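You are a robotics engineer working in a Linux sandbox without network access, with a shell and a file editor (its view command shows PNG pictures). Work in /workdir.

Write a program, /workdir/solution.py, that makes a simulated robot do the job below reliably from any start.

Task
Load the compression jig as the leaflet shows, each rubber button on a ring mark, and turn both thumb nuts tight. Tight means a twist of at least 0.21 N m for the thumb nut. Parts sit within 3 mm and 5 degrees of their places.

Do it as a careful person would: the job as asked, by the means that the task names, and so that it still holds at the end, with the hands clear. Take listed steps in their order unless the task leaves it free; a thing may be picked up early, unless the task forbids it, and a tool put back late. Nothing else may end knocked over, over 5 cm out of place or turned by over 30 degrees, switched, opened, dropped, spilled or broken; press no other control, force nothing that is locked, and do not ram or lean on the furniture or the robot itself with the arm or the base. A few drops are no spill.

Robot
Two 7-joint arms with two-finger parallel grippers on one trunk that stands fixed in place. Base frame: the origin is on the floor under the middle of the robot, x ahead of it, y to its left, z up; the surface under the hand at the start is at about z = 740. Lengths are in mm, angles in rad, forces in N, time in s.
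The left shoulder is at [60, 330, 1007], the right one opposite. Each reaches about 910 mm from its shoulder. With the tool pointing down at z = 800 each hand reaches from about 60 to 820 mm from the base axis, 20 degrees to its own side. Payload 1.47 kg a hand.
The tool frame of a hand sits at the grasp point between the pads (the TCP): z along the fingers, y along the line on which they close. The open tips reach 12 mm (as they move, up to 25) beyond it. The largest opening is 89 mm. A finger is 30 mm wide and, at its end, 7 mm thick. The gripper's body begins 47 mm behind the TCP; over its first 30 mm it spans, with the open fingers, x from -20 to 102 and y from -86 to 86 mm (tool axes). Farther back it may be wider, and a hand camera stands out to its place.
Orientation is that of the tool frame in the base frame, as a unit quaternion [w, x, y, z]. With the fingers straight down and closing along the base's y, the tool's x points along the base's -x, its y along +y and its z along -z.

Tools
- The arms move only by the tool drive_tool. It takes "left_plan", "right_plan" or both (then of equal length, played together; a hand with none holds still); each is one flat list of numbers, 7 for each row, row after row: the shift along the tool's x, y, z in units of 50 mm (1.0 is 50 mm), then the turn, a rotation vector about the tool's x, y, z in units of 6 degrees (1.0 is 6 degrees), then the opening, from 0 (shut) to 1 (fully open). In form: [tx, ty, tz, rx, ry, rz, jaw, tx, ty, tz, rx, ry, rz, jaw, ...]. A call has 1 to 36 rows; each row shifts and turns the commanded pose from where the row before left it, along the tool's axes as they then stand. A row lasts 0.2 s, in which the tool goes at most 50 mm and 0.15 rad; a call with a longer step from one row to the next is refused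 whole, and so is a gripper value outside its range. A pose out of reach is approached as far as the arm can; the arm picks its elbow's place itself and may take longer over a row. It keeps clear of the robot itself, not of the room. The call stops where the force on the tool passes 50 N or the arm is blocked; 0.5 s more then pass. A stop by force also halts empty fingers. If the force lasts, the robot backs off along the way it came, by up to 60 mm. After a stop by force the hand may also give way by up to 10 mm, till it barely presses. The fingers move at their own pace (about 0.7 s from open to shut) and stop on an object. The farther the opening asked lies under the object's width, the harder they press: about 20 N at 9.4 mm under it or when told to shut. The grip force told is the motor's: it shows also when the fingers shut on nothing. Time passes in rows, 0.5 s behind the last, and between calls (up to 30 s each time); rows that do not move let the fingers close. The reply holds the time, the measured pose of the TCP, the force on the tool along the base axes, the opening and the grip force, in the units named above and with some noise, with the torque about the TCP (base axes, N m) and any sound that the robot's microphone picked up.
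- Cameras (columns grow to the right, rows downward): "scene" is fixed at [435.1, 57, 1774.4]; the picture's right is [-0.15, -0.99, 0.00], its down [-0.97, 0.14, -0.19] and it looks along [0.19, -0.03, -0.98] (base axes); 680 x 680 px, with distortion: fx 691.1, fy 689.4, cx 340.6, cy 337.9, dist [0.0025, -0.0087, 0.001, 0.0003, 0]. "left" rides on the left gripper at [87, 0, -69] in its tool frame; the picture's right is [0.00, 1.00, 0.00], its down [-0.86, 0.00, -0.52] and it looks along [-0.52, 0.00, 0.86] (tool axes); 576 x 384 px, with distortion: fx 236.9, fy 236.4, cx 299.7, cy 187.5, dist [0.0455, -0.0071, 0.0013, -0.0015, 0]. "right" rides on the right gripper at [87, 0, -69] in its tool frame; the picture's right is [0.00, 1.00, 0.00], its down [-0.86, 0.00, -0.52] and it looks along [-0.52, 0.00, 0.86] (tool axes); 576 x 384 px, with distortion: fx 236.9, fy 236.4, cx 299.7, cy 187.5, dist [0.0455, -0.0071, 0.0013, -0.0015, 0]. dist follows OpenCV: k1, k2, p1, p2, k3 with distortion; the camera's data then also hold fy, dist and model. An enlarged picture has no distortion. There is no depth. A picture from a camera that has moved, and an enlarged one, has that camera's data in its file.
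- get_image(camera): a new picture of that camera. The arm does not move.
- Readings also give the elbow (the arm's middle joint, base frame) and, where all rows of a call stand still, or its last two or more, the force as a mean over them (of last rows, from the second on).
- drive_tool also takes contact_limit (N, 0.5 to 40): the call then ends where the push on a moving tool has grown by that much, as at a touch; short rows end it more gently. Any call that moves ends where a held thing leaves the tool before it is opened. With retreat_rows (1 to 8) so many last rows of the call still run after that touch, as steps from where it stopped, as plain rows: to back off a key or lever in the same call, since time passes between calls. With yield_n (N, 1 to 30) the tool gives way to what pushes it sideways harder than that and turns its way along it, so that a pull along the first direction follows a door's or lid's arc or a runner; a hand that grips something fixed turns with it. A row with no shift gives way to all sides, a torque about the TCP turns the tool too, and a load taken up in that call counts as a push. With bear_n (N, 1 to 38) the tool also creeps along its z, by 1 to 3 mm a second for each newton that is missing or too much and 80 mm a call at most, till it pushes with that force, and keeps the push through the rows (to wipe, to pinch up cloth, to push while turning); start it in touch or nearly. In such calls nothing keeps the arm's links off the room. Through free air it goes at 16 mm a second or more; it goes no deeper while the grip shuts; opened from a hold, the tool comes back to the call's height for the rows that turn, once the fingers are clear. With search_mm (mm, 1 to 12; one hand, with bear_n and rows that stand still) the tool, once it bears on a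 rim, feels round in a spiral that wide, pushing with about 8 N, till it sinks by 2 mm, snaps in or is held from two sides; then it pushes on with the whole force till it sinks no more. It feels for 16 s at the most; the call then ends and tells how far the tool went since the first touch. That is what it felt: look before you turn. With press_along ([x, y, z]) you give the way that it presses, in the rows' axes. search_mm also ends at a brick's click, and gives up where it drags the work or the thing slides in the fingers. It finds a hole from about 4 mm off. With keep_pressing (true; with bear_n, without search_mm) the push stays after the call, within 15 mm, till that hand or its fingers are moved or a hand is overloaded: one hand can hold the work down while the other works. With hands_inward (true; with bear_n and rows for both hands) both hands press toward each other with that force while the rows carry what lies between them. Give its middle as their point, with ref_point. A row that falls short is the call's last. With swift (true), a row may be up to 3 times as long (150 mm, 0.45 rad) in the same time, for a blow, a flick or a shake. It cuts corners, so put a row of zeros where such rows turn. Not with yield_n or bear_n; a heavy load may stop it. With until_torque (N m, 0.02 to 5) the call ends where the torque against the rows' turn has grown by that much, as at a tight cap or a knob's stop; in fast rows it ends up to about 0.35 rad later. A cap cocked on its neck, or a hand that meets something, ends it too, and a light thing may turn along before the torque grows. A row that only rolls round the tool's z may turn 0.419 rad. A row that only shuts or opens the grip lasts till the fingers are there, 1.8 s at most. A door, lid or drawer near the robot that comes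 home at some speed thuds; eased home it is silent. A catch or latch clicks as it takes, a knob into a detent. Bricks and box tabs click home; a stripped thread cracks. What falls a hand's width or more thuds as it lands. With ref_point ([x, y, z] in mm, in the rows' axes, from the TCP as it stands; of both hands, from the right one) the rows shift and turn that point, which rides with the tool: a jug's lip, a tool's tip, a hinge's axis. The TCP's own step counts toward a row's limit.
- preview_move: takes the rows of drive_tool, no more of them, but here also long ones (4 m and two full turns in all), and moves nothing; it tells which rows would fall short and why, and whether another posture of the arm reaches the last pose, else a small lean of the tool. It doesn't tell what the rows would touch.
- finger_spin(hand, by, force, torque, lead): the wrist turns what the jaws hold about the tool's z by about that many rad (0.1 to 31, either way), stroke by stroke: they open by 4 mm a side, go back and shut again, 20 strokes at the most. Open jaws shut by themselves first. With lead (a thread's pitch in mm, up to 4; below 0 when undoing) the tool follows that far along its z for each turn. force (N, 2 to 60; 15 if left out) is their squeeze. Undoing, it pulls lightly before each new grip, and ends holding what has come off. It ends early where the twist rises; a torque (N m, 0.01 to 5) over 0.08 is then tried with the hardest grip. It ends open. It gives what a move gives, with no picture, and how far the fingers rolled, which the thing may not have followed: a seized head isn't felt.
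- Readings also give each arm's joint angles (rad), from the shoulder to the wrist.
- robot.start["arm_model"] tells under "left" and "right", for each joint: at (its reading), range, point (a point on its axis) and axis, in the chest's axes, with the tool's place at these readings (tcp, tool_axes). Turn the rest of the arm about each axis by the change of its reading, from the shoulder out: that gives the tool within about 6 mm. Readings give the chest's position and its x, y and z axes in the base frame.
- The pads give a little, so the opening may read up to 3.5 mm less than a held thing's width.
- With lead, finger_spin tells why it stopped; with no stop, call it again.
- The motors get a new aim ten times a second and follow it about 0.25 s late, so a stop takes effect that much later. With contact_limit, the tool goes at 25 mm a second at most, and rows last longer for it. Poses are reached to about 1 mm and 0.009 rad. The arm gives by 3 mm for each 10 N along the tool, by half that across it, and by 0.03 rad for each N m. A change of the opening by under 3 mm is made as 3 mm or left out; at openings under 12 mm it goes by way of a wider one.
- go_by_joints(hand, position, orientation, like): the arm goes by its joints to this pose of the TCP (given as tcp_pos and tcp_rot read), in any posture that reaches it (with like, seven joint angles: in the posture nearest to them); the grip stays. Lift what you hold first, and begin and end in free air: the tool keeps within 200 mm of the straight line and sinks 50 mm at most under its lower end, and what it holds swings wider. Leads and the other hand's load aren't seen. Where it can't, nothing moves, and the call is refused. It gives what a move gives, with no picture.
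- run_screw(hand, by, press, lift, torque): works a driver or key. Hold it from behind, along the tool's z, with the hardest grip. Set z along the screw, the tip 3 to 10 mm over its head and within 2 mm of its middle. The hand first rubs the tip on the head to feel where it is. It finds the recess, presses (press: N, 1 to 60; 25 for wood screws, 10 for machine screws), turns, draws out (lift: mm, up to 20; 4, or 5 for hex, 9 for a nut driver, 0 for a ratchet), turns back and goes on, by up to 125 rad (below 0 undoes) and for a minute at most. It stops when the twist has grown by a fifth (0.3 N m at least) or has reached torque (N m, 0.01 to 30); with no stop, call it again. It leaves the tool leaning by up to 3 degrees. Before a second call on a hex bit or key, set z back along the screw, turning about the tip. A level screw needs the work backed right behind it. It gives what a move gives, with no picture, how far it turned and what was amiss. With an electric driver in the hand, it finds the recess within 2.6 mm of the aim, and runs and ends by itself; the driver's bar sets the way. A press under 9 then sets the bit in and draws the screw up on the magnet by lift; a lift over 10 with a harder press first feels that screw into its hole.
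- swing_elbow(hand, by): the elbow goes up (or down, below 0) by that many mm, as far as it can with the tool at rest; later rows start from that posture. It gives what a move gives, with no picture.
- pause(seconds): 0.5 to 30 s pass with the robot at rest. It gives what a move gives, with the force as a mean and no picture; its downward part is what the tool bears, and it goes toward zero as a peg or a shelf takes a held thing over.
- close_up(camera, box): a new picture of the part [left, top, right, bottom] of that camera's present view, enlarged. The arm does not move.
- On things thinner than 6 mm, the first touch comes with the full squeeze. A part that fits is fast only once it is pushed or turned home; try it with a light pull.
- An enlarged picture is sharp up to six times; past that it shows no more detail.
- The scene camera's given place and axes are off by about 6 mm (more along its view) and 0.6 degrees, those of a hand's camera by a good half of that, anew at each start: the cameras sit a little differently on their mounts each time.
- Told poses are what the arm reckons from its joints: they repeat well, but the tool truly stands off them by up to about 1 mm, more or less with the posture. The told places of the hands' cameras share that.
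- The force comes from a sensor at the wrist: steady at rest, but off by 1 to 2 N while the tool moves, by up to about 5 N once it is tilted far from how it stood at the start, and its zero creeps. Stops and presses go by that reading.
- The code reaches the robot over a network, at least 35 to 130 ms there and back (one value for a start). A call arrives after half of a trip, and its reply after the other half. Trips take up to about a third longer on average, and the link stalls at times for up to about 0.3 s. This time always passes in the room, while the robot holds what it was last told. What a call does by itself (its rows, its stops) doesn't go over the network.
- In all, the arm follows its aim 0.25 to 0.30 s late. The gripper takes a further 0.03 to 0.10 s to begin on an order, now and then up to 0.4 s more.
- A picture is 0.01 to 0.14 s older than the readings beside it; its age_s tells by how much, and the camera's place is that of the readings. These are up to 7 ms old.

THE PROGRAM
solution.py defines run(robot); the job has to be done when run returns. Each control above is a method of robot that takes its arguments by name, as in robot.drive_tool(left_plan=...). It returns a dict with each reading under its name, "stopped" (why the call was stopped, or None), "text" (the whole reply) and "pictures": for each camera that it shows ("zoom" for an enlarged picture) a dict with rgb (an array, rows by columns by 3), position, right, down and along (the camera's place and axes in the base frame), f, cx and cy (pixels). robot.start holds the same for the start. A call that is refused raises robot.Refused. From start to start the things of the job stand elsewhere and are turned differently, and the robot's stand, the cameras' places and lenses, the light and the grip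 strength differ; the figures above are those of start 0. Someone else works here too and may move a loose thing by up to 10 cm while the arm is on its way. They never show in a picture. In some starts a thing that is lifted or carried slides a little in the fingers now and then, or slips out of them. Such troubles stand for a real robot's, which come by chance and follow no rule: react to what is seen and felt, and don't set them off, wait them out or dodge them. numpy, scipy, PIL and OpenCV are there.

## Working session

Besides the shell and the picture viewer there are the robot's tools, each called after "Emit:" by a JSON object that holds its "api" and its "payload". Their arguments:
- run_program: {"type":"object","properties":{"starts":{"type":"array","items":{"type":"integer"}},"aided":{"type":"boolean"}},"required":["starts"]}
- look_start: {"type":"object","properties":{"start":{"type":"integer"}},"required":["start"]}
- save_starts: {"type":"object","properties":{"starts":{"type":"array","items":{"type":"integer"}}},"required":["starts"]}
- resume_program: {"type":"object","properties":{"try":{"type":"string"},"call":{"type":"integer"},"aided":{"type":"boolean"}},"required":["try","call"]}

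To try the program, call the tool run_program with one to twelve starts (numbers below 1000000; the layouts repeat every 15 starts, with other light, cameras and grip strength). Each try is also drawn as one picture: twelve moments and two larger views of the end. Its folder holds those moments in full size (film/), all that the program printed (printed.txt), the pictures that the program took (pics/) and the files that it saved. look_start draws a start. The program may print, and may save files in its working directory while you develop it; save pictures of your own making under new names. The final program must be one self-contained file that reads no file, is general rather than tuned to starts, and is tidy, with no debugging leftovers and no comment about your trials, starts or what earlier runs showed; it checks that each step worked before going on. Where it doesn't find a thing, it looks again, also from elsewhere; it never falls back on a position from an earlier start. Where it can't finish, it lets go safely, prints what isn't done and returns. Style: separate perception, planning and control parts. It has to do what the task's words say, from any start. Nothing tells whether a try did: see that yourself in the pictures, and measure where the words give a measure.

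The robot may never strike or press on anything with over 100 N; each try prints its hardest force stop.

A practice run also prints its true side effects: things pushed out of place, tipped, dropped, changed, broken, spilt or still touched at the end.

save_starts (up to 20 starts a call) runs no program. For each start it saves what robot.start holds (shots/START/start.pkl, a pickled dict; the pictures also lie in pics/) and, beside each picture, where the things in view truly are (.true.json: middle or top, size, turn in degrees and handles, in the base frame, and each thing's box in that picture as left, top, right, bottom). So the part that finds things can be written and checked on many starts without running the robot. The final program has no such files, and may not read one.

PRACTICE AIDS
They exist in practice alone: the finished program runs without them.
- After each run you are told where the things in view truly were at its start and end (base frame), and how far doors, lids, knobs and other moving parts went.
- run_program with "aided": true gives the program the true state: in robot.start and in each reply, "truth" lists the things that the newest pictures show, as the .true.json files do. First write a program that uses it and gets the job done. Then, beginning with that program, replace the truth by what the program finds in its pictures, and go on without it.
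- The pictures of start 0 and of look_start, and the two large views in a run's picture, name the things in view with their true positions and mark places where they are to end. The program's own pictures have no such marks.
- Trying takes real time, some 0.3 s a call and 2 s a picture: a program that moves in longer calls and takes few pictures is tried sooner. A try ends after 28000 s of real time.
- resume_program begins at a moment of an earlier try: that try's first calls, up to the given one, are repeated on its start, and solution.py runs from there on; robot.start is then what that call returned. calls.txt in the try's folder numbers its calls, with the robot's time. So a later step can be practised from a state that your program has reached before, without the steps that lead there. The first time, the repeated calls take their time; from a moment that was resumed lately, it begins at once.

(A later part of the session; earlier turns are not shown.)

View /workdir/pics/a.png

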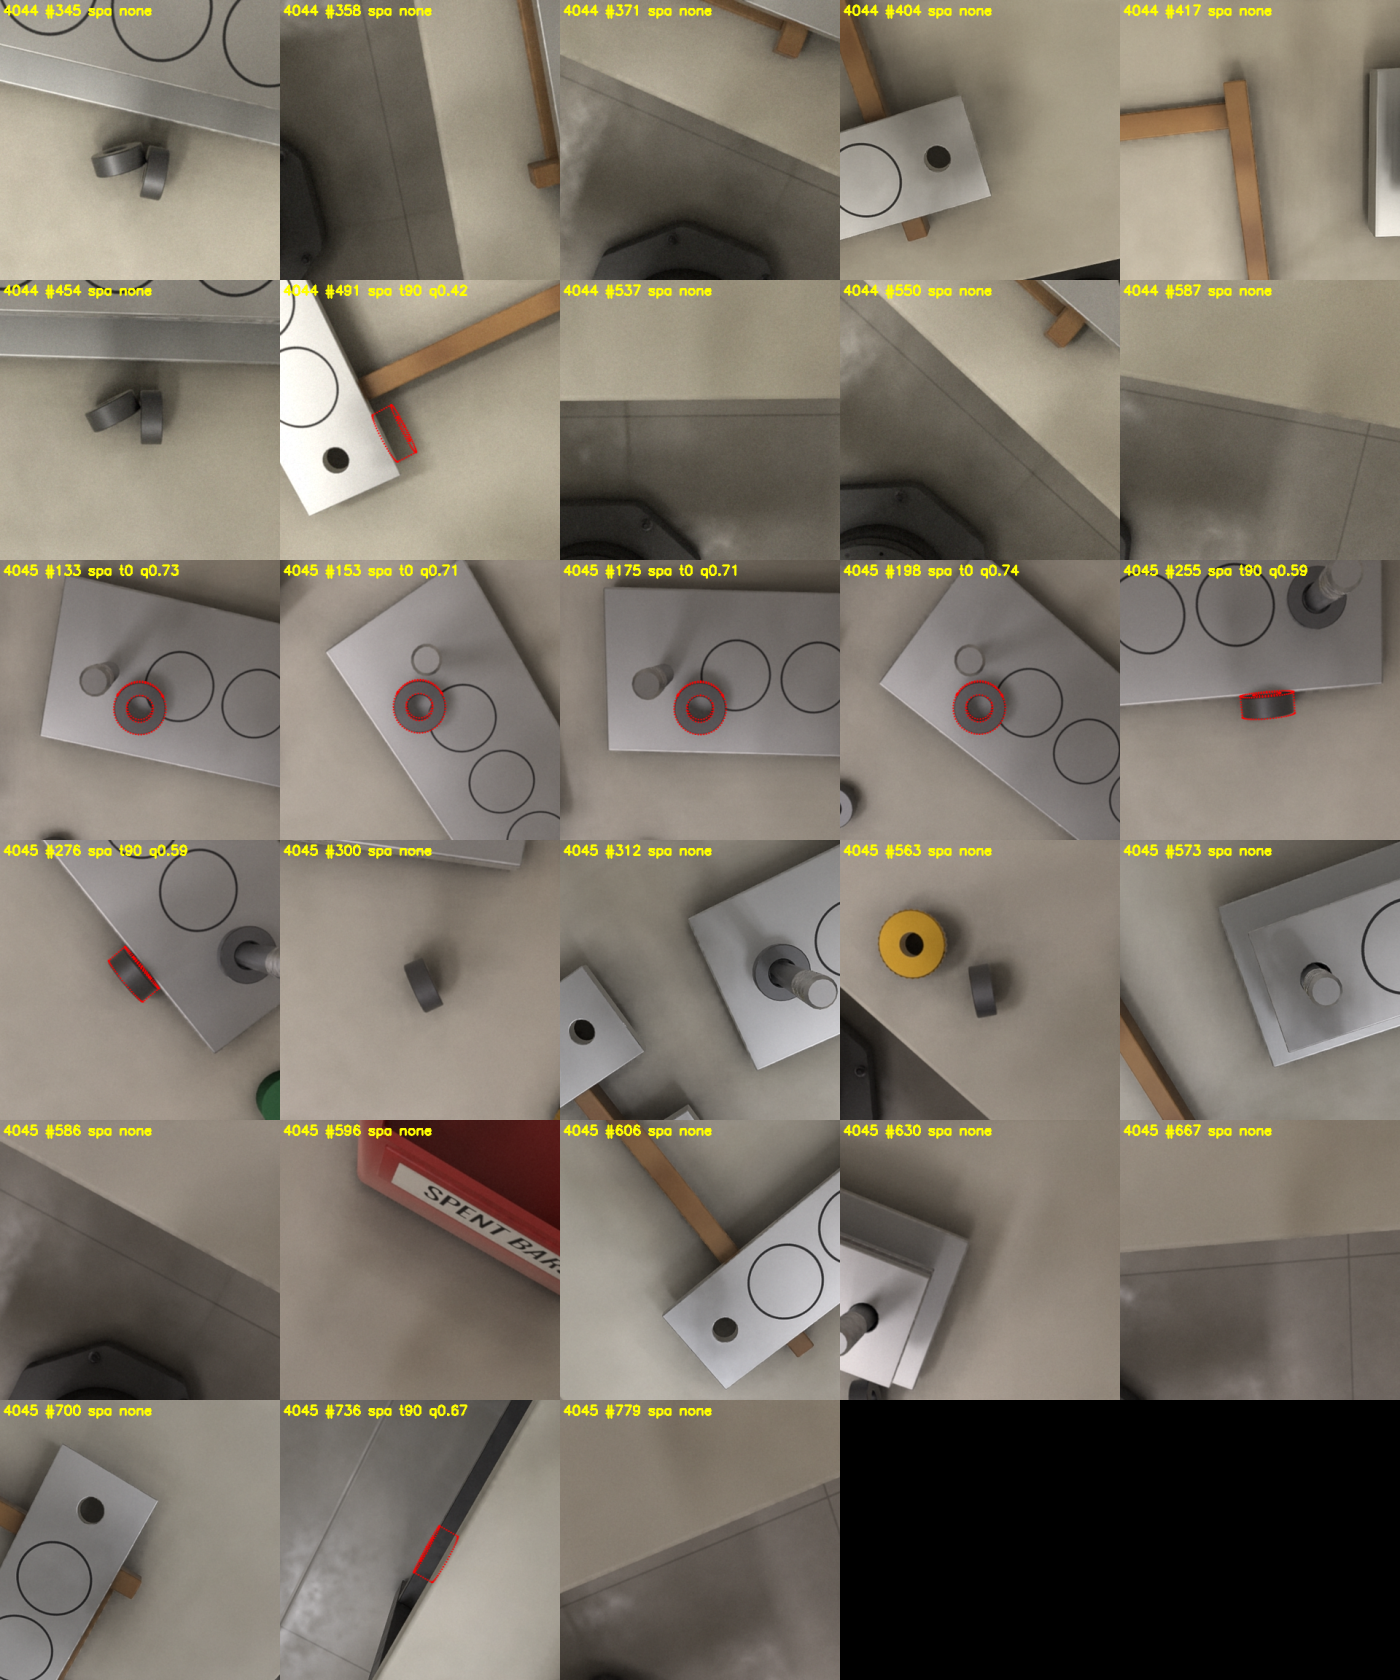

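```bash
cd /workdir; grep -nE "locate_tumbled|!! Set|plan_pluck|plan_topple" runs/035_start4045/log.txt | cut -c1-200 | tail -42; grep -E "survey_bench" runs/035_start4045/log.txt | sed -n '9,14p;18,21p' | sed -E 's/(nut|gre|red|pla|bla)\([-0-9,]*\)0\.[1-9][0-9] //g'; grep -n "50 N\|passe" runs/035_start4044/log.txt | cut -c1-400
```

```text
226:    = locate_tumbled spacer [744.93  39.17 765.4 ] [744.87  39.81 760.7 ] tilt 0 yaw 0 q0.71
235:!! Setback: the spacer part has left the right hand
259:    = locate_tumbled spacer [744.52  38.82 765.4 ] [744.27  39.14 760.7 ] tilt 0 yaw 0 q0.71
269:!! Setback: the spacer part has left the right hand
293:    = locate_tumbled spacer [743.5   39.95 765.4 ] [743.04  40.25 760.7 ] tilt 0 yaw 0 q0.74
303:!! Setback: the spacer part has left the right hand
329:!! Setback: the spacer part has left the right hand
371:    = locate_tumbled spacer [714.63 -60.73 749.4 ] [715.94 -63.52 752.  ] tilt 90 yaw 0 q0.59
372:    = plan_topple None
373:    = plan_pluck right (array([715.94, -63.52, 782.72]), 2, 0) (array([665.  , -59.  , 766.32]), 24, 0)
383:!! Setback: the spacer part lay awkwardly and has been moved
404:    = locate_tumbled spacer [713.47 -69.49 749.4 ] [715.34 -62.97 752.  ] tilt 90 yaw 0 q0.59
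405:    = plan_topple None
406:    = plan_pluck right (array([715.34, -62.97, 782.72]), 102, 0) (array([665.  , -83.  , 766.32]), 32, 0)
416:!! Setback: the spacer part lay awkwardly and has been moved
439:    = locate_tumbled spacer [665.  -80.  749.4] None
440:!! Setback: the spacer part is no longer where it was
459:    = locate_tumbled spacer [766.95  91.66 749.4 ] None
460:!! Setback: the spacer part is no longer where it was
535:!! Setback: the black part has left the right hand
589:!! Setback: the black part has left the right hand
835:    = locate_tumbled spacer [ 536.42 -117.4   749.4 ] None
836:!! Setback: the spacer part is no longer where it was
858:    = locate_tumbled spacer [718.65  92.14 749.4 ] None
859:!! Setback: the spacer part is no longer where it was
885:    = locate_tumbled spacer [468.98 142.52 749.4 ] None
886:!! Setback: the spacer part is no longer where it was
907:    = locate_tumbled spacer [ 931.49 -350.82  749.4 ] None
908:!! Setback: the spacer part is no longer where it was
930:    = locate_tumbled spacer [620.58 259.82 749.4 ] None
931:!! Setback: the spacer part is no longer where it was
969:    = locate_tumbled spacer [ 749.38 -109.05  749.4 ] None
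970:!! Setback: the spacer part is no longer where it was
1022:    = locate_tumbled spacer [ 476.98 -495.61  749.4 ] None
1023:!! Setback: the spacer part is no longer where it was
1073:    = locate_tumbled spacer [587.32 121.51 749.4 ] None
1074:!! Setback: the spacer part is no longer where it was
1126:    = locate_tumbled spacer [783.49 373.16 749.4 ] [784.52 366.29 752.  ] tilt 90 yaw 90 q0.67
1127:    = plan_topple left (array([784.25, 391.29, 781.91]), 0, 8.0) (array([784.25, 358.29, 781.91]), 0, 8.0)
1133:!! Setback: the spacer part lay awkwardly and has been moved
1187:    = locate_tumbled spacer [ 483.66 -429.08  749.4 ] None
1188:!! Setback: the spacer part is no longer where it was
    = survey_bench spa(544,66)0.82 spa(590,23)0.77 spa(649,67)0.73 bas(759,-16)0.58 spa(932,-356)0.00 red(579,-459)0.00 spa(660,298)0.00
    = survey_bench spa(544,66)0.80 spa(590,23)0.76 spa(649,67)0.71 bas(759,-16)0.57 spa(932,-357)0.00 red(579,-459)0.00 spa(739,311)0.00
    = survey_bench spa(544,66)0.79 spa(590,23)0.77 bas(759,-16)0.74 spa(649,67)0.72 spa(932,-352)0.00 spa(661,297)0.00 spa(583,283)0.00
    = survey_bench spa(544,66)0.81 spa(590,23)0.75 bas(759,-16)0.75 spa(658,54)0.70 spa(932,-362)0.00 red(579,-459)0.00 spa(583,283)0.00
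    = survey_bench spa(544,66)0.79 spa(590,23)0.79 bas(759,-16)0.74 spa(932,-357)0.00 spa(536,-114)0.00 spa(738,311)0.00
    = survey_bench spa(544,66)0.80 spa(590,23)0.78 bas(759,-16)0.74 spa(932,-356)0.00 red(579,-459)0.00 spa(738,311)0.00
    = survey_bench spa(544,66)0.80 spa(590,23)0.75 bas(759,-16)0.74 spa(665,-80)0.69 spa(932,-353)0.00 red(579,-459)0.00 spa(738,311)0.00
    = survey_bench spa(544,66)0.81 spa(590,23)0.77 bas(759,-16)0.74 spa(665,-80)0.70 spa(932,-353)0.00 red(579,-459)0.00 spa(582,283)0.00
    = survey_bench spa(544,66)0.79 spa(590,23)0.77 bas(759,-16)0.74 spa(665,-80)0.69 spa(932,-345)0.00 red(579,-459)0.00 spa(582,283)0.00
    = survey_bench spa(544,66)0.81 spa(590,23)0.77 bas(759,-16)0.74 spa(665,-80)0.68 bas(466,-153)0.20 spa(932,-357)0.00 red(579,-459)0.00 spa(583,283)0.00
71:  #57 drive r t111 n20 [754.   55.1 788.6] F [0.1, 0.3, -0.1] T [-0.05, 0.03, -0.03] w 23.6 27.7 j4,7 0.051 0.01 {'contact_limit': 7.0} {'stopped': 'stopped in row 20 (right hand): the force on the tool passed its limit at 50 N (the readings are from after the stop); the commanded pose is now the measured one', 'stops so far': '1, the hardest at 50 N'}
72:  #58 drive r t112 n1 [754.   55.1 788.2] F [0.5, 0.5, 0.1] T [-0.07, 0.08, -0.03] w 33.4 0.1 j4,7 0.051 0.01  {'stops so far': '1, the hardest at 50 N'}
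73:  #59 drive r t114 n7 [753.9  55.6 864. ] F [0.4, 0.2, 0.4] T [-0.03, 0.08, -0.02] w 33.4 0.1 j4,7 0.049 0.014  {'stops so far': '1, the hardest at 50 N'}
74:  #60 drive r t119 n21 [ 329.7 -430.5  930. ] F [0.7, 0.3, 0.0] T [-0.05, 0.11, -0.01] w 33.4 0.0 j4,7 -0.075 -1.351  {'stops so far': '1, the hardest at 50 N'}
77:  #63 drive l t126 n19 [754.9  61.  869.2] F [0.0, 0.4, -0.7] T [-0.09, -0.03, -0.02] w 28.1 0.1 j4,7 0.155 -0.304  {'stops so far': '1, the hardest at 50 N'}
78:  #64 drive l t128 n11 [752.9  60.2 818.8] F [0.1, 0.5, -0.4] T [-0.08, -0.03, -0.02] w 28.1 0.0 j4,7 0.154 -0.311 {'contact_limit': 5.0} {'stops so far': '1, the hardest at 50 N'}
79:  #65 drive r t133 n18 [752.1 -88.6 869.2] F [-0.1, 0.3, 0.2] T [-0.06, -0.01, -0.02] w 27.7 0.1 j4,7 0.103 -0.353  {'stops so far': '1, the hardest at 50 N'}
80:  #66 drive r t136 n11 [753.8 -89.9 818. ] F [0.5, 0.4, 0.2] T [-0.07, 0.09, 0.0] w 27.7 0.0 j4,7 0.106 -0.367 {'contact_limit': 5.0} {'stops so far': '1, the hardest at 50 N'}
81:  #67 drive l t137 n1 [753.   60.6 819.1] F [0.2, 0.3, -0.5] T [-0.1, -0.03, 0.0] w 9.5 28.0 j4,7 0.154 -0.311  {'stops so far': '1, the hardest at 50 N'}
82:  #67 drive r t137 n1 [753.9 -90.1 818. ] F [0.7, -0.1, 0.6] T [-0.07, 0.07, -0.02] w 9.5 28.3 j4,7 0.105 -0.365  {'stops so far': '1, the hardest at 50 N'}
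83:  #68 drive l t138 n5 [742.   63.9 818.9] F [3.5, -1.8, -0.7] T [-0.11, -0.11, -0.02] w 9.5 28.3 j4,7 0.159 -0.312 {'contact_limit': 20} {'stops so far': '1, the hardest at 50 N'}
84:  #68 drive r t138 n5 [744.3 -87.2 817.7] F [4.4, -1.0, 0.0] T [-0.02, -0.02, -0.02] w 9.5 28.0 j4,7 0.103 -0.354 {'contact_limit': 20} {'stops so far': '1, the hardest at 50 N'}
85:  #69 drive l t140 n7 [725.3  70.6 818.6] F [2.4, -2.2, -0.7] T [-0.11, -0.08, -0.07] w 9.5 28.5 j4,7 0.166 -0.321 {'contact_limit': 20} {'stops so far': '1, the hardest at 50 N'}
86:  #69 drive r t140 n7 [726.3 -81.1 817.4] F [5.0, -1.5, 0.1] T [-0.07, 0.0, -0.1] w 9.5 27.9 j4,7 0.099 -0.332 {'contact_limit': 20} {'stops so far': '1, the hardest at 50 N'}
87:  #70 drive l t142 n5 [714.2  76.3 818.6] F [3.1, -2.0, -0.4] T [-0.15, -0.05, -0.03] w 9.5 28.5 j4,7 0.169 -0.323 {'contact_limit': 20} {'stops so far': '1, the hardest at 50 N'}
88:  #70 drive r t142 n5 [714.5 -75.7 817.5] F [3.7, -2.3, 0.6] T [-0.1, 0.05, -0.04] w 9.5 27.9 j4,7 0.098 -0.316 {'contact_limit': 20} {'stops so far': '1, the hardest at 50 N'}
89:  #71 drive l t143 n1 [713.3  77.  819.5] F [0.2, 0.7, -0.7] T [-0.11, -0.01, -0.03] w 28.5 0.0 j4,7 0.171 -0.323  {'stops so far': '1, the hardest at 50 N'}
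90:  #71 drive r t143 n1 [714.4 -75.7 817.6] F [0.2, 0.3, 0.5] T [-0.05, 0.06, -0.01] w 28.5 0.0 j4,7 0.098 -0.316  {'stops so far': '1, the hardest at 50 N'}
91:  #72 drive l t145 n5 [712.9  77.3 863.2] F [-0.2, 0.6, -0.7] T [-0.1, -0.06, -0.02] w 28.5 0.1 j4,7 0.176 -0.318  {'stops so far': '1, the hardest at 50 N'}
92:  #73 drive r t147 n5 [712.7 -72.6 865.3] F [0.3, 0.2, -0.1] T [-0.03, 0.05, -0.01] w 28.5 0.0 j4,7 0.105 -0.307  {'stops so far': '1, the hardest at 50 N'}
93:  #74 drive r t151 n18 [ 330.8 -431.   929.4] F [0.7, 0.3, 0.0] T [-0.03, 0.1, 0.0] w 28.5 0.1 j4,7 -0.108 -1.34  {'stops so far': '1, the hardest at 50 N'}
94:  #75 drive l t153 n8 [674.    1.2 881.5] F [0.2, 0.6, -0.3] T [-0.09, 0.0, -0.03] w 88.9 0.1 j4,7 -0.159 0.618  {'stops so far': '1, the hardest at 50 N'}
95:  #76 swing l t154 n0 [673.8   1.  881.4] F [0.3, 0.6, -0.4] T [-0.1, 0.03, -0.02] w 88.9 0.0 j4,7 -0.159 0.618 {'hand': 'left', 'by': 200.0} {'left hand out of reach, approached as far as the a': 'row 1', 'stops so far': '1, the hardest at 50 N'}
105:  #78 drive l t158 n10 [ 570.7 -186.9  828.2] F [0.4, 0.5, -0.8] T [-0.11, 0.02, -0.04] w 38.8 0.0 j4,7 0.195 0.019  {'stops so far': '1, the hardest at 50 N'}
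106:  #79 swing l t159 n0 [ 570.6 -187.   828.1] F [0.3, 0.4, -0.6] T [-0.08, 0.01, -0.03] w 38.8 0.1 j4,7 0.195 0.021 {'hand': 'left', 'by': 200.0} {'left hand out of reach, approached as far as the a': 'row 1', 'stops so far': '1, the hardest at 50 N'}
109:  #81 drive l t161 n5 [ 569.4 -187.8  787.7] F [-0.1, 0.6, -0.6] T [-0.11, -0.05, -0.02] w 38.8 0.1 j4,7 0.185 0.024  {'stops so far': '1, the hardest at 50 N'}
110:  #82 drive l t163 n7 [ 570.  -187.3  770.3] F [-0.1, 0.5, -0.5] T [-0.1, -0.04, -0.03] w 38.8 0.1 j4,7 0.178 0.026 {'contact_limit': 4.0} {'stops so far': '1, the hardest at 50 N'}
111:  #83 drive l t164 n1 [ 570.  -187.3  770.4] F [-0.2, 0.7, -0.3] T [-0.11, -0.04, -0.03] w 27.7 27.6 j4,7 0.178 0.026  {'stops so far': '1, the hardest at 50 N'}
112:  #84 drive l t166 n4 [ 570.1 -187.4  794.3] F [0.1, 0.1, -0.8] T [-0.04, -0.01, -0.01] w 27.7 27.5 j4,7 0.188 0.023  {'stops so far': '1, the hardest at 50 N'}
113:  #85 drive l t169 n13 [712.8   3.5 874.9] F [-0.1, 0.2, -0.7] T [-0.06, -0.03, 0.0] w 27.7 27.5 j4,7 0.578 -0.993  {'stops so far': '1, the hardest at 50 N'}
114:  #86 swing l t170 n0 [712.9   3.4 875.1] F [-0.3, 0.1, -0.6] T [-0.03, -0.03, 0.01] w 27.7 28.2 j4,7 0.419 -1.07 {'hand': 'left', 'by': 200.0} {'left hand out of reach, approached as far as the a': 'row 1', 'stops so far': '1, the hardest at 50 N'}
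118:  #88 drive l t173 n10 [719.4 -35.  801.9] F [-0.1, 0.3, -0.6] T [-0.06, -0.02, -0.01] w 27.7 27.9 j4,7 0.396 -1.047  {'stops so far': '1, the hardest at 50 N'}
119:  #89 drive l t175 n8 [719.8 -35.3 786.6] F [0.0, 0.0, 0.5] T [-0.11, -0.01, 0.0] w 27.7 28.3 j4,7 0.394 -1.054 {'contact_limit': 3.0} {'stops so far': '1, the hardest at 50 N'}
120:  #90 drive l t176 n1 [719.9 -35.1 786.3] F [-0.2, 0.1, -0.2] T [-0.03, -0.04, 0.01] w 39.1 0.0 j4,7 0.398 -1.065  {'stops so far': '1, the hardest at 50 N'}
121:  #91 drive l t178 n7 [719.3 -35.3 863.4] F [0.0, 0.1, -0.5] T [-0.05, -0.03, 0.0] w 39.1 0.0 j4,7 0.407 -1.023  {'stops so far': '1, the hardest at 50 N'}
123:  #92 drive l t183 n20 [328.6 428.7 929.5] F [-0.1, 0.0, -0.1] T [0.0, -0.02, 0.0] w 39.1 0.1 j4,7 0.091 -1.436  {'stops so far': '1, the hardest at 50 N'}
124:  #93 drive r t187 n17 [ 783.6 -328.7  826.9] F [0.3, 0.1, 0.4] T [-0.02, 0.06, -0.01] w 39.1 0.1 j4,7 -0.133 -0.068  {'stops so far': '1, the hardest at 50 N'}
125:  #94 swing r t188 n0 [ 783.6 -328.8  826.7] F [0.6, 0.3, 0.4] T [-0.04, 0.1, -0.01] w 39.1 0.1 j4,7 -0.133 -0.068 {'hand': 'right', 'by': 200.0} {'right hand out of reach, approached as far as the ': 'row 1', 'stops so far': '1, the hardest at 50 N'}
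128:  #96 drive r t190 n5 [ 781.6 -328.9  787.1] F [0.1, -0.1, 0.3] T [0.01, 0.03, -0.01] w 39.1 0.1 j4,7 -0.122 -0.075  {'stops so far': '1, the hardest at 50 N'}
129:  #97 drive r t192 n8 [ 781.3 -329.2  770.3] F [0.5, 0.1, 1.8] T [-0.01, 0.1, 0.0] w 39.1 0.2 j4,7 -0.117 -0.077 {'contact_limit': 4.0} {'stops so far': '1, the hardest at 50 N'}
130:  #98 drive r t193 n1 [ 781.4 -327.5  771. ] F [-0.3, 1.5, 3.0] T [0.0, 0.05, -0.01] w 27.7 27.9 j4,7 -0.115 -0.079  {'stops so far': '1, the hardest at 50 N'}
131:  #99 drive r t195 n4 [ 780.9 -329.1  793.8] F [0.2, 0.2, 0.1] T [-0.04, 0.04, -0.02] w 27.7 27.7 j4,7 -0.122 -0.075  {'stops so far': '1, the hardest at 50 N'}
132:  #100 drive r t199 n16 [709.2 -30.  873.9] F [0.2, 0.5, -0.1] T [-0.08, 0.04, 0.0] w 27.7 28.1 j4,7 0.284 -0.845  {'stops so far': '1, the hardest at 50 N'}
133:  #101 swing r t200 n0 [709.4 -29.9 874. ] F [0.3, 0.5, 0.0] T [-0.08, 0.04, 0.01] w 27.7 27.2 j4,7 0.284 -0.845 {'hand': 'right', 'by': 200.0} {'right hand out of reach, approached as far as the ': 'row 1', 'stops so far': '1, the hardest at 50 N'}
137:  #103 drive r t202 n10 [719.9   0.5 802.8] F [0.1, 0.5, -0.3] T [-0.07, 0.01, -0.01] w 27.7 27.8 j4,7 0.264 -0.815  {'stops so far': '1, the hardest at 50 N'}
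138:  #104 drive r t205 n8 [720.6   0.1 786.6] F [0.0, 0.3, 0.3] T [-0.04, 0.0, 0.0] w 27.7 27.7 j4,7 0.262 -0.82 {'contact_limit': 3.0} {'stops so far': '1, the hardest at 50 N'}
139:  #105 drive r t206 n1 [720.7  -0.  786.6] F [0.4, 0.6, 0.7] T [-0.11, 0.06, 0.0] w 39.1 0.0 j4,7 0.267 -0.826  {'stops so far': '1, the hardest at 50 N'}
140:  #106 drive r t208 n7 [720.5  -0.1 864.3] F [0.2, 0.2, 0.5] T [-0.06, 0.05, 0.0] w 39.1 0.1 j4,7 0.272 -0.803  {'stops so far': '1, the hardest at 50 N'}
142:  #107 drive r t212 n17 [ 673.1 -236.1  828.3] F [0.1, 0.6, 0.3] T [-0.07, 0.04, -0.04] w 39.1 0.0 j4,7 -0.559 1.063  {'stops so far': '1, the hardest at 50 N'}
143:  #108 swing r t213 n0 [ 673.2 -236.1  828.2] F [-0.1, 0.5, 0.5] T [-0.04, 0.03, -0.01] w 39.1 0.0 j4,7 -0.442 1.152 {'hand': 'right', 'by': 200.0} {'right hand out of reach, approached as far as the ': 'row 1', 'stops so far': '1, the hardest at 50 N'}
146:  #110 drive r t215 n5 [ 671.3 -234.7  787.7] F [0.2, 0.2, 0.1] T [-0.02, 0.04, -0.01] w 39.1 0.0 j4,7 -0.422 1.157  {'stops so far': '1, the hardest at 50 N'}
147:  #111 drive r t217 n7 [ 672.8 -235.1  770.7] F [0.3, 0.2, 0.5] T [-0.01, 0.06, -0.03] w 39.1 0.1 j4,7 -0.417 1.164 {'contact_limit': 4.0} {'stops so far': '1, the hardest at 50 N'}
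148:  #112 drive r t218 n1 [ 672.8 -234.7  771.3] F [1.0, 1.5, 1.9] T [-0.03, 0.05, -0.05] w 27.7 27.7 j4,7 -0.415 1.164  {'stops so far': '1, the hardest at 50 N'}
149:  #113 drive r t220 n4 [ 671.9 -235.   794.1] F [0.3, 0.2, 0.1] T [-0.02, 0.05, -0.03] w 27.7 28.1 j4,7 -0.426 1.152  {'stops so far': '1, the hardest at 50 N'}
150:  #114 drive r t224 n19 [713.7  -2.5 875.4] F [0.2, 0.7, 0.4] T [-0.12, 0.03, -0.01] w 27.7 28.1 j4,7 0.578 -0.969  {'stops so far': '1, the hardest at 50 N'}
151:  #115 swing r t225 n0 [713.6  -2.6 875.7] F [0.2, 0.8, 0.2] T [-0.12, 0.03, 0.0] w 27.7 27.8 j4,7 0.471 -1.021 {'hand': 'right', 'by': 200.0} {'right hand out of reach, approached as far as the ': 'row 1', 'stops so far': '1, the hardest at 50 N'}
155:  #117 drive r t228 n10 [720.6  36.1 802.8] F [0.2, 0.6, 0.3] T [-0.11, 0.04, 0.0] w 27.7 28.0 j4,7 0.438 -1.0  {'stops so far': '1, the hardest at 50 N'}
156:  #118 drive r t230 n8 [719.7  36.7 787.5] F [-0.1, 0.5, 0.1] T [-0.09, 0.0, -0.03] w 27.7 27.2 j4,7 0.436 -1.005 {'contact_limit': 3.0} {'stops so far': '1, the hardest at 50 N'}
157:  #119 drive r t231 n1 [719.   36.1 787.7] F [0.3, 0.7, 0.4] T [-0.12, 0.06, 0.01] w 39.1 0.0 j4,7 0.436 -1.005  {'stops so far': '1, the hardest at 50 N'}
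158:  #120 drive r t233 n7 [719.4  35.9 863.7] F [0.1, 0.6, 0.1] T [-0.1, 0.02, -0.01] w 39.1 0.1 j4,7 0.447 -0.974  {'stops so far': '1, the hardest at 50 N'}
< truncated lines 113-374 >
..., -0.01] w 88.5 0.1 j4,7 -0.344 -0.873 {'hand': 'right', 'by': 200.0} {'right hand out of reach, approached as far as the ': 'row 1', 'stops so far': '1, the hardest at 50 N'}
731:  #481 drive r t905 n13 [ 330.  -429.7  930.6] F [0.9, 0.8, 0.9] T [-0.1, 0.15, -0.01] w 88.5 0.1 j4,7 -0.396 -1.161  {'stops so far': '1, the hardest at 50 N'}
732:  #482 drive l t908 n14 [680.8 201.8 917.8] F [0.4, 0.4, -0.6] T [-0.06, 0.01, -0.02] w 88.9 0.0 j4,7 -0.337 0.618  {'stops so far': '1, the hardest at 50 N'}
733:  #483 swing l t909 n0 [680.8 201.9 917.9] F [0.2, 0.2, -0.6] T [-0.03, -0.01, -0.01] w 88.9 0.1 j4,7 -0.337 0.618 {'hand': 'left', 'by': 200.0} {'left hand out of reach, approached as far as the a': 'row 1', 'stops so far': '1, the hardest at 50 N'}
737:  #485 drive l t914 n14 [330.7 431.3 930.9] F [0.0, -0.3, -0.3] T [0.02, 0.0, 0.0] w 88.9 0.0 j4,7 -0.475 -1.114  {'stops so far': '1, the hardest at 50 N'}
738:  #486 drive r t918 n21 [604.9 126.6 826.2] F [0.8, 0.9, 1.2] T [-0.12, 0.14, -0.03] w 33.4 0.0 j4,7 -0.037 0.716  {'stops so far': '1, the hardest at 50 N'}
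739:  #487 swing r t919 n0 [604.9 126.5 826.4] F [1.0, 0.7, 1.3] T [-0.09, 0.19, -0.02] w 33.4 0.1 j4,7 -0.037 0.716 {'hand': 'right', 'by': 200.0} {'right hand out of reach, approached as far as the ': 'row 1', 'stops so far': '1, the hardest at 50 N'}
742:  #489 drive r t922 n12 [589.6  93.  872.2] F [1.0, 0.7, 1.3] T [-0.14, 0.17, 0.0] w 88.9 0.1 j4,7 0.328 -0.527  {'stops so far': '1, the hardest at 50 N'}
743:  #490 swing r t924 n0 [589.6  93.1 872.1] F [1.1, 0.7, 1.2] T [-0.14, 0.19, 0.01] w 88.9 0.0 j4,7 0.328 -0.525 {'hand': 'right', 'by': 200.0} {'right hand out of reach, approached as far as the ': 'row 1', 'stops so far': '1, the hardest at 50 N'}
748:  #492 drive r t930 n13 [601.7 126.8 810.9] F [0.7, 0.6, 1.1] T [-0.08, 0.11, -0.01] w 42.6 0.0 j4,7 -0.044 0.845  {'stops so far': '1, the hardest at 50 N'}
749:  #493 swing r t931 n0 [601.8 126.6 811. ] F [0.7, 0.6, 1.0] T [-0.08, 0.11, -0.01] w 42.6 0.1 j4,7 -0.044 0.843 {'hand': 'right', 'by': 200.0} {'right hand out of reach, approached as far as the ': 'row 1', 'stops so far': '1, the hardest at 50 N'}
750:  #494 drive r t934 n15 [602.  127.2 780.6] F [1.2, 0.5, 2.0] T [-0.1, 0.2, -0.02] w 42.6 0.1 j4,7 -0.042 0.843 {'contact_limit': 4.0} {'stopped': "stopped in row 13 (right hand): the force on the tool changed by as much as was asked; the commanded pose now lies on the row's line, as far along as the tool got", 'stops so far': '1, the hardest at 50 N'}
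751:  #495 drive r t935 n1 [601.9 126.5 780.4] F [1.0, 0.5, 1.2] T [-0.08, 0.17, -0.02] w 0.0 22.3 j4,7 -0.042 0.843  {'stops so far': '1, the hardest at 50 N'}
752:  #496 drive r t937 n7 [601.  127.4 811.6] F [1.1, 0.7, 1.3] T [-0.09, 0.18, -0.02] w 0.0 21.6 j4,7 -0.042 0.845 {'contact_limit': 8.0} {'stops so far': '1, the hardest at 50 N'}
753:  #497 drive r t940 n10 [585.   50.9 796. ] F [0.7, 0.9, 0.9] T [-0.12, 0.11, -0.01] w 0.0 21.6 j4,7 0.091 0.047  {'stops so far': '1, the hardest at 50 N'}
754:  #498 drive r t943 n12 [585.5  51.1 766.6] F [0.7, 0.9, 1.4] T [-0.11, 0.13, -0.01] w 0.0 22.4 j4,7 0.087 0.049 {'contact_limit': 3.0} {'stopped': "stopped in row 12 (right hand): the force on the tool changed by as much as was asked; the commanded pose now lies on the row's line, as far along as the tool got", 'stops so far': '1, the hardest at 50 N'}
755:  #499 drive r t945 n1 [585.4  51.2 766.3] F [0.8, 0.7, 1.1] T [-0.11, 0.14, -0.01] w 41.4 0.0 j4,7 0.087 0.051  {'stops so far': '1, the hardest at 50 N'}
756:  #500 drive r t946 n5 [585.   51.  801.6] F [1.2, 0.3, 1.2] T [-0.04, 0.2, -0.01] w 41.4 0.1 j4,7 0.093 0.049  {'stops so far': '1, the hardest at 50 N'}
758:  #501 drive r t951 n19 [ 331.7 -431.3  928.9] F [1.3, 0.5, 1.1] T [-0.07, 0.21, -0.01] w 41.4 0.0 j4,7 -0.236 -1.264  {'stops so far': '1, the hardest at 50 N'}
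759:  #502 drive l t955 n18 [673.9   4.5 881.8] F [0.3, 0.6, -0.8] T [-0.11, 0.0, -0.03] w 88.9 0.0 j4,7 -0.278 0.415  {'stops so far': '1, the hardest at 50 N'}
760:  #503 swing l t956 n0 [673.9   4.8 881.8] F [0.5, 0.4, -0.8] T [-0.08, 0.02, -0.02] w 88.9 0.0 j4,7 -0.278 0.415 {'hand': 'left', 'by': 200.0} {'left hand out of reach, approached as far as the a': 'row 1', 'stops so far': '1, the hardest at 50 N'}
771:  #505 drive l t962 n18 [330.6 430.3 928.8] F [0.2, 0.0, -0.5] T [-0.01, 0.01, 0.0] w 88.9 0.0 j4,7 -0.473 -1.112  {'stops so far': '1, the hardest at 50 N'}
774:  #510 drive r t968 n13 [470.  -69.5 920.1] F [1.0, 0.5, 1.0] T [-0.08, 0.21, -0.03] w 88.9 0.1 j4,7 0.569 0.393  {'stops so far': '1, the hardest at 50 N'}
775:  #511 swing r t969 n0 [469.9 -69.8 920.2] F [1.4, 0.4, 1.2] T [-0.08, 0.28, -0.02] w 88.9 0.1 j4,7 0.567 0.393 {'hand': 'right', 'by': 200.0} {'right hand out of reach, approached as far as the ': 'row 1', 'stops so far': '1, the hardest at 50 N'}
778:  #513 drive r t972 n9 [ 468.1 -292.4  920. ] F [0.8, 0.4, 1.5] T [-0.04, 0.21, -0.05] w 88.9 0.0 j4,7 0.291 0.34  {'stops so far': '1, the hardest at 50 N'}
779:  #514 swing r t973 n0 [ 468.1 -292.1  920. ] F [1.0, 0.3, 1.2] T [-0.02, 0.22, -0.04] w 88.9 0.1 j4,7 0.291 0.34 {'hand': 'right', 'by': 200.0} {'right hand out of reach, approached as far as the ': 'row 1', 'stops so far': '1, the hardest at 50 N'}
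782:  #516 drive r t977 n12 [ 329.7 -430.4  929.3] F [1.3, 0.6, 1.3] T [-0.09, 0.22, -0.01] w 88.9 0.0 j4,7 -0.319 -1.211  {'stops so far': '1, the hardest at 50 N'}
783:  #517 drive l t979 n9 [474.5 270.9 919.6] F [-0.1, 0.6, -0.9] T [-0.11, -0.07, -0.03] w 88.9 0.2 j4,7 -0.244 -0.384  {'stops so far': '1, the hardest at 50 N'}
784:  #518 swing l t980 n0 [474.4 271.  919.7] F [-0.1, 0.5, -1.1] T [-0.11, -0.07, -0.02] w 88.9 0.1 j4,7 -0.244 -0.384 {'hand': 'left', 'by': 200.0} {'left hand out of reach, approached as far as the a': 'row 1', 'stops so far': '1, the hardest at 50 N'}
787:  #520 drive l t983 n9 [329.2 429.8 928.8] F [0.2, -0.2, -0.3] T [0.03, 0.01, 0.01] w 88.9 0.1 j4,7 -0.459 -1.108  {'stops so far': '1, the hardest at 50 N'}
788:  #521 drive r t987 n17 [679.4 -57.7 919.8] F [1.0, 0.3, 1.3] T [-0.05, 0.22, -0.03] w 88.9 0.1 j4,7 -0.045 0.374  {'stops so far': '1, the hardest at 50 N'}
789:  #522 swing r t988 n0 [679.3 -57.6 919.5] F [1.1, 0.3, 1.1] T [-0.06, 0.23, -0.03] w 88.9 0.1 j4,7 -0.045 0.374 {'hand': 'right', 'by': 200.0} {'right hand out of reach, approached as far as the ': 'row 1', 'stops so far': '1, the hardest at 50 N'}
792:  #524 drive r t991 n9 [ 678.2 -290.2  920.1] F [1.5, 0.6, 1.1] T [-0.07, 0.28, -0.07] w 88.9 0.0 j4,7 -0.188 0.356  {'stops so far': '1, the hardest at 50 N'}
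793:  #525 swing r t992 n0 [ 678.2 -290.5  920.2] F [1.7, 0.6, 1.1] T [-0.07, 0.31, -0.06] w 88.9 0.1 j4,7 -0.188 0.356 {'hand': 'right', 'by': 200.0} {'right hand out of reach, approached as far as the ': 'row 1', 'stops so far': '1, the hardest at 50 N'}
796:  #527 drive r t996 n13 [ 330.4 -429.8  931. ] F [0.9, 0.6, 1.1] T [-0.08, 0.15, -0.01] w 88.9 0.0 j4,7 -0.286 -1.236  {'stops so far': '1, the hardest at 50 N'}
797:  #528 drive l t999 n13 [682.7 265.5 919.9] F [0.1, 0.4, -0.9] T [-0.08, -0.03, -0.03] w 88.9 0.1 j4,7 -0.412 -0.593  {'stops so far': '1, the hardest at 50 N'}
798:  #529 swing l t1000 n0 [682.5 265.7 920. ] F [0.1, 0.5, -0.8] T [-0.09, -0.04, -0.02] w 88.9 0.1 j4,7 -0.412 -0.595 {'hand': 'left', 'by': 200.0} {'left hand out of reach, approached as far as the a': 'row 1', 'stops so far': '1, the hardest at 50 N'}
802:  #531 drive l t1004 n13 [329.5 428.  931.3] F [-0.1, -0.2, -0.4] T [0.02, -0.03, 0.0] w 88.9 0.0 j4,7 -0.476 -1.08  {'stops so far': '1, the hardest at 50 N'}
803:  #532 drive r t1006 n11 [ 478.2 -220.8  825.2] F [1.5, 0.9, 1.2] T [-0.14, 0.28, -0.02] w 34.6 0.2 j4,7 0.084 0.094  {'stops so far': '1, the hardest at 50 N'}
804:  #533 swing r t1008 n0 [ 478.7 -221.2  825.2] F [1.1, 0.7, 1.1] T [-0.11, 0.19, -0.02] w 34.6 0.1 j4,7 0.084 0.094 {'hand': 'right', 'by': 200.0} {'right hand out of reach, approached as far as the ': 'row 1', 'stops so far': '1, the hardest at 50 N'}
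807:  #535 drive r t1009 n5 [ 440.  -220.2  872.5] F [1.3, 0.6, 1.0] T [-0.07, 0.24, -0.04] w 88.9 0.0 j4,7 0.136 0.44  {'stops so far': '1, the hardest at 50 N'}
808:  #536 swing r t1010 n0 [ 440.2 -220.2  872.5] F [1.4, 0.7, 1.1] T [-0.09, 0.25, -0.05] w 88.9 0.1 j4,7 0.136 0.44 {'hand': 'right', 'by': 200.0} {'right hand out of reach, approached as far as the ': 'row 1', 'stops so far': '1, the hardest at 50 N'}
812:  #538 drive r t1014 n11 [ 330.6 -431.   929. ] F [1.7, 0.6, 0.7] T [-0.1, 0.28, 0.0] w 88.9 0.1 j4,7 -0.45 -1.127  {'stops so far': '1, the hardest at 50 N'}
813:  #539 drive r t1018 n18 [672.    4.  882.1] F [1.0, 0.8, 0.9] T [-0.09, 0.2, -0.05] w 88.9 0.0 j4,7 -0.243 0.644  {'stops so far': '1, the hardest at 50 N'}
814:  #540 swing r t1019 n0 [671.9   3.7 882. ] F [0.8, 0.5, 1.1] T [-0.06, 0.19, -0.05] w 88.9 0.0 j4,7 -0.243 0.644 {'hand': 'right', 'by': 200.0} {'right hand out of reach, approached as far as the ': 'row 1', 'stops so far': '1, the hardest at 50 N'}
824:  #542 drive r t1025 n18 [ 329.7 -430.7  930.8] F [1.4, 0.6, 1.2] T [-0.08, 0.23, -0.02] w 88.9 0.0 j4,7 -0.447 -1.127  {'stops so far': '1, the hardest at 50 N'}
827:  #545 drive r t1031 n20 [478.1 148.8 826. ] F [1.1, 0.5, 0.9] T [-0.08, 0.19, -0.01] w 33.8 0.1 j4,7 0.017 -0.019  {'stops so far': '1, the hardest at 50 N'}
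828:  #546 swing r t1032 n0 [478.1 148.6 826.2] F [1.0, 0.2, 1.1] T [-0.04, 0.18, 0.0] w 33.8 0.0 j4,7 0.017 -0.019 {'hand': 'right', 'by': 200.0} {'right hand out of reach, approached as far as the ': 'row 1', 'stops so far': '1, the hardest at 50 N'}
831:  #548 drive r t1034 n4 [450.2 123.6 872.9] F [1.2, 0.5, 0.9] T [-0.1, 0.21, 0.0] w 88.9 0.1 j4,7 -0.031 0.166  {'stops so far': '1, the hardest at 50 N'}
832:  #549 swing r t1034 n0 [450.3 123.7 872.8] F [1.2, 0.4, 1.1] T [-0.08, 0.22, 0.01] w 88.9 0.0 j4,7 -0.031 0.164 {'hand': 'right', 'by': 200.0} {'right hand out of reach, approached as far as the ': 'row 1', 'stops so far': '1, the hardest at 50 N'}
836:  #551 drive r t1040 n19 [ 329.7 -430.   929.4] F [1.0, 0.7, 0.7] T [-0.11, 0.17, -0.02] w 88.9 0.1 j4,7 -0.524 -1.073  {'stops so far': '1, the hardest at 50 N'}
837:  #552 drive l t1044 n18 [674.8  -6.8 881.5] F [0.3, 0.5, -0.8] T [-0.08, 0.0, -0.03] w 88.9 0.1 j4,7 -0.281 0.731  {'stops so far': '1, the hardest at 50 N'}
838:  #553 swing l t1045 n0 [674.7  -6.6 881.7] F [0.3, 0.5, -0.9] T [-0.07, 0.01, -0.03] w 88.9 0.0 j4,7 -0.281 0.731 {'hand': 'left', 'by': 200.0} {'left hand out of reach, approached as far as the a': 'row 1', 'stops so far': '1, the hardest at 50 N'}
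848:  #555 drive l t1051 n18 [328.  429.4 929.9] F [0.0, -0.2, -0.4] T [0.03, 0.0, 0.0] w 88.9 0.0 j4,7 -0.482 -1.1  {'stops so far': '1, the hardest at 50 N'}
851:  #560 drive r t1057 n12 [ 503.3 -118.7  919.6] F [1.2, 0.5, 1.1] T [-0.1, 0.22, 0.02] w 88.9 0.0 j4,7 -0.335 -0.71  {'stops so far': '1, the hardest at 50 N'}
852:  #561 swing r t1058 n0 [ 503.3 -118.8  919.6] F [1.2, 0.6, 1.3] T [-0.12, 0.23, 0.01] w 88.9 0.0 j4,7 -0.335 -0.71 {'hand': 'right', 'by': 200.0} {'right hand out of reach, approached as far as the ': 'row 1', 'stops so far': '1, the hardest at 50 N'}
855:  #563 drive r t1061 n9 [ 475.8 -350.4  918.2] F [0.9, 0.5, 0.7] T [-0.09, 0.18, -0.03] w 88.9 0.0 j4,7 -0.504 -0.548  {'stops so far': '1, the hardest at 50 N'}
856:  #564 swing r t1062 n0 [ 475.9 -350.2  918.2] F [1.0, 0.6, 1.0] T [-0.11, 0.21, -0.03] w 88.9 0.0 j4,7 -0.504 -0.548 {'hand': 'right', 'by': 200.0} {'right hand out of reach, approached as far as the ': 'row 1', 'stops so far': '1, the hardest at 50 N'}
859:  #566 drive r t1065 n8 [ 329.9 -431.1  929.8] F [1.1, 0.4, 1.2] T [-0.06, 0.17, -0.01] w 88.9 0.0 j4,7 -0.52 -1.08  {'stops so far': '1, the hardest at 50 N'}
860:  #567 drive l t1068 n12 [468.2 212.9 918.6] F [0.4, 0.3, -0.8] T [-0.04, 0.01, -0.01] w 88.9 0.0 j4,7 0.271 0.66  {'stops so far': '1, the hardest at 50 N'}
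861:  #568 swing l t1069 n0 [468.1 213.1 918.7] F [0.3, 0.2, -0.8] T [-0.01, 0.0, -0.01] w 88.9 0.0 j4,7 0.271 0.66 {'hand': 'left', 'by': 200.0} {'left hand out of reach, approached as far as the a': 'row 1', 'stops so far': '1, the hardest at 50 N'}
864:  #570 drive l t1072 n12 [329.9 429.8 930.6] F [0.0, -0.4, -0.6] T [0.04, 0.0, -0.01] w 88.9 0.1 j4,7 -0.475 -1.1  {'stops so far': '1, the hardest at 50 N'}
865:  #571 drive r t1076 n16 [ 702.3 -106.7  918.8] F [1.2, 0.6, 0.9] T [-0.11, 0.22, 0.01] w 88.9 0.1 j4,7 -0.356 -0.771  {'stops so far': '1, the hardest at 50 N'}
866:  #572 swing r t1077 n0 [ 702.1 -106.9  918.8] F [1.0, 0.6, 0.7] T [-0.1, 0.19, 0.0] w 88.9 0.1 j4,7 -0.356 -0.771 {'hand': 'right', 'by': 200.0} {'right hand out of reach, approached as far as the ': 'row 1', 'stops so far': '1, the hardest at 50 N'}
869:  #574 drive r t1080 n9 [ 682.7 -349.2  919. ] F [0.9, 0.5, 0.8] T [-0.09, 0.18, -0.02] w 88.9 0.1 j4,7 -0.511 -0.845  {'stops so far': '1, the hardest at 50 N'}
870:  #575 swing r t1081 n0 [ 682.8 -349.1  919. ] F [0.6, 0.6, 0.7] T [-0.1, 0.13, -0.04] w 88.9 0.0 j4,7 -0.061 -0.684 {'hand': 'right', 'by': 200.0} {'right hand out of reach, approached as far as the ': 'row 1', 'stops so far': '1, the hardest at 50 N'}
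873:  #577 drive r t1085 n13 [ 329.4 -427.8  930.6] F [0.9, 0.6, 1.0] T [-0.09, 0.14, -0.02] w 88.9 0.0 j4,7 -0.15 -1.29  {'stops so far': '1, the hardest at 50 N'}
874:  #578 drive l t1089 n14 [679.8 207.9 919.3] F [0.0, 0.1, -0.6] T [-0.01, -0.04, -0.02] w 88.9 0.0 j4,7 -0.305 0.541  {'stops so far': '1, the hardest at 50 N'}
875:  #579 swing l t1090 n0 [679.6 208.2 919.4] F [0.2, 0.3, -0.7] T [-0.02, -0.01, -0.02] w 88.9 0.2 j4,7 -0.305 0.541 {'hand': 'left', 'by': 200.0} {'left hand out of reach, approached as far as the a': 'row 1', 'stops so far': '1, the hardest at 50 N'}
879:  #581 drive l t1094 n14 [330.8 431.7 929.6] F [0.0, -0.6, -0.4] T [0.09, 0.0, 0.0] w 88.9 0.1 j4,7 -0.464 -1.126  {'stops so far': '1, the hardest at 50 N'}
880:  #582 drive r t1097 n12 [ 480.5 -433.5  826.8] F [0.6, 0.7, 1.2] T [-0.09, 0.11, -0.02] w 33.4 0.0 j4,7 -0.047 -0.091  {'stops so far': '1, the hardest at 50 N'}
881:  #583 swing r t1098 n0 [ 480.3 -433.5  826.8] F [0.8, 0.7, 1.0] T [-0.1, 0.15, -0.02] w 33.4 0.1 j4,7 -0.047 -0.093 {'hand': 'right', 'by': 200.0} {'right hand out of reach, approached as far as the ': 'row 1', 'stops so far': '1, the hardest at 50 N'}
884:  #585 drive r t1100 n6 [ 442.6 -441.3  872.1] F [1.0, 0.6, 1.1] T [-0.1, 0.21, -0.04] w 88.9 0.0 j4,7 -0.12 -0.698  {'stops so far': '1, the hardest at 50 N'}
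885:  #586 swing r t1100 n0 [ 442.7 -441.2  872. ] F [1.0, 0.4, 0.9] T [-0.07, 0.2, -0.04] w 88.9 0.0 j4,7 -0.12 -0.696 {'hand': 'right', 'by': 200.0} {'right hand out of reach, approached as far as the ': 'row 1', 'stops so far': '1, the hardest at 50 N'}
889:  #588 drive r t1104 n9 [ 330.  -430.8  930.4] F [0.8, 0.4, 0.9] T [-0.05, 0.14, -0.02] w 88.9 0.1 j4,7 -0.131 -1.325  {'stops so far': '1, the hardest at 50 N'}
```

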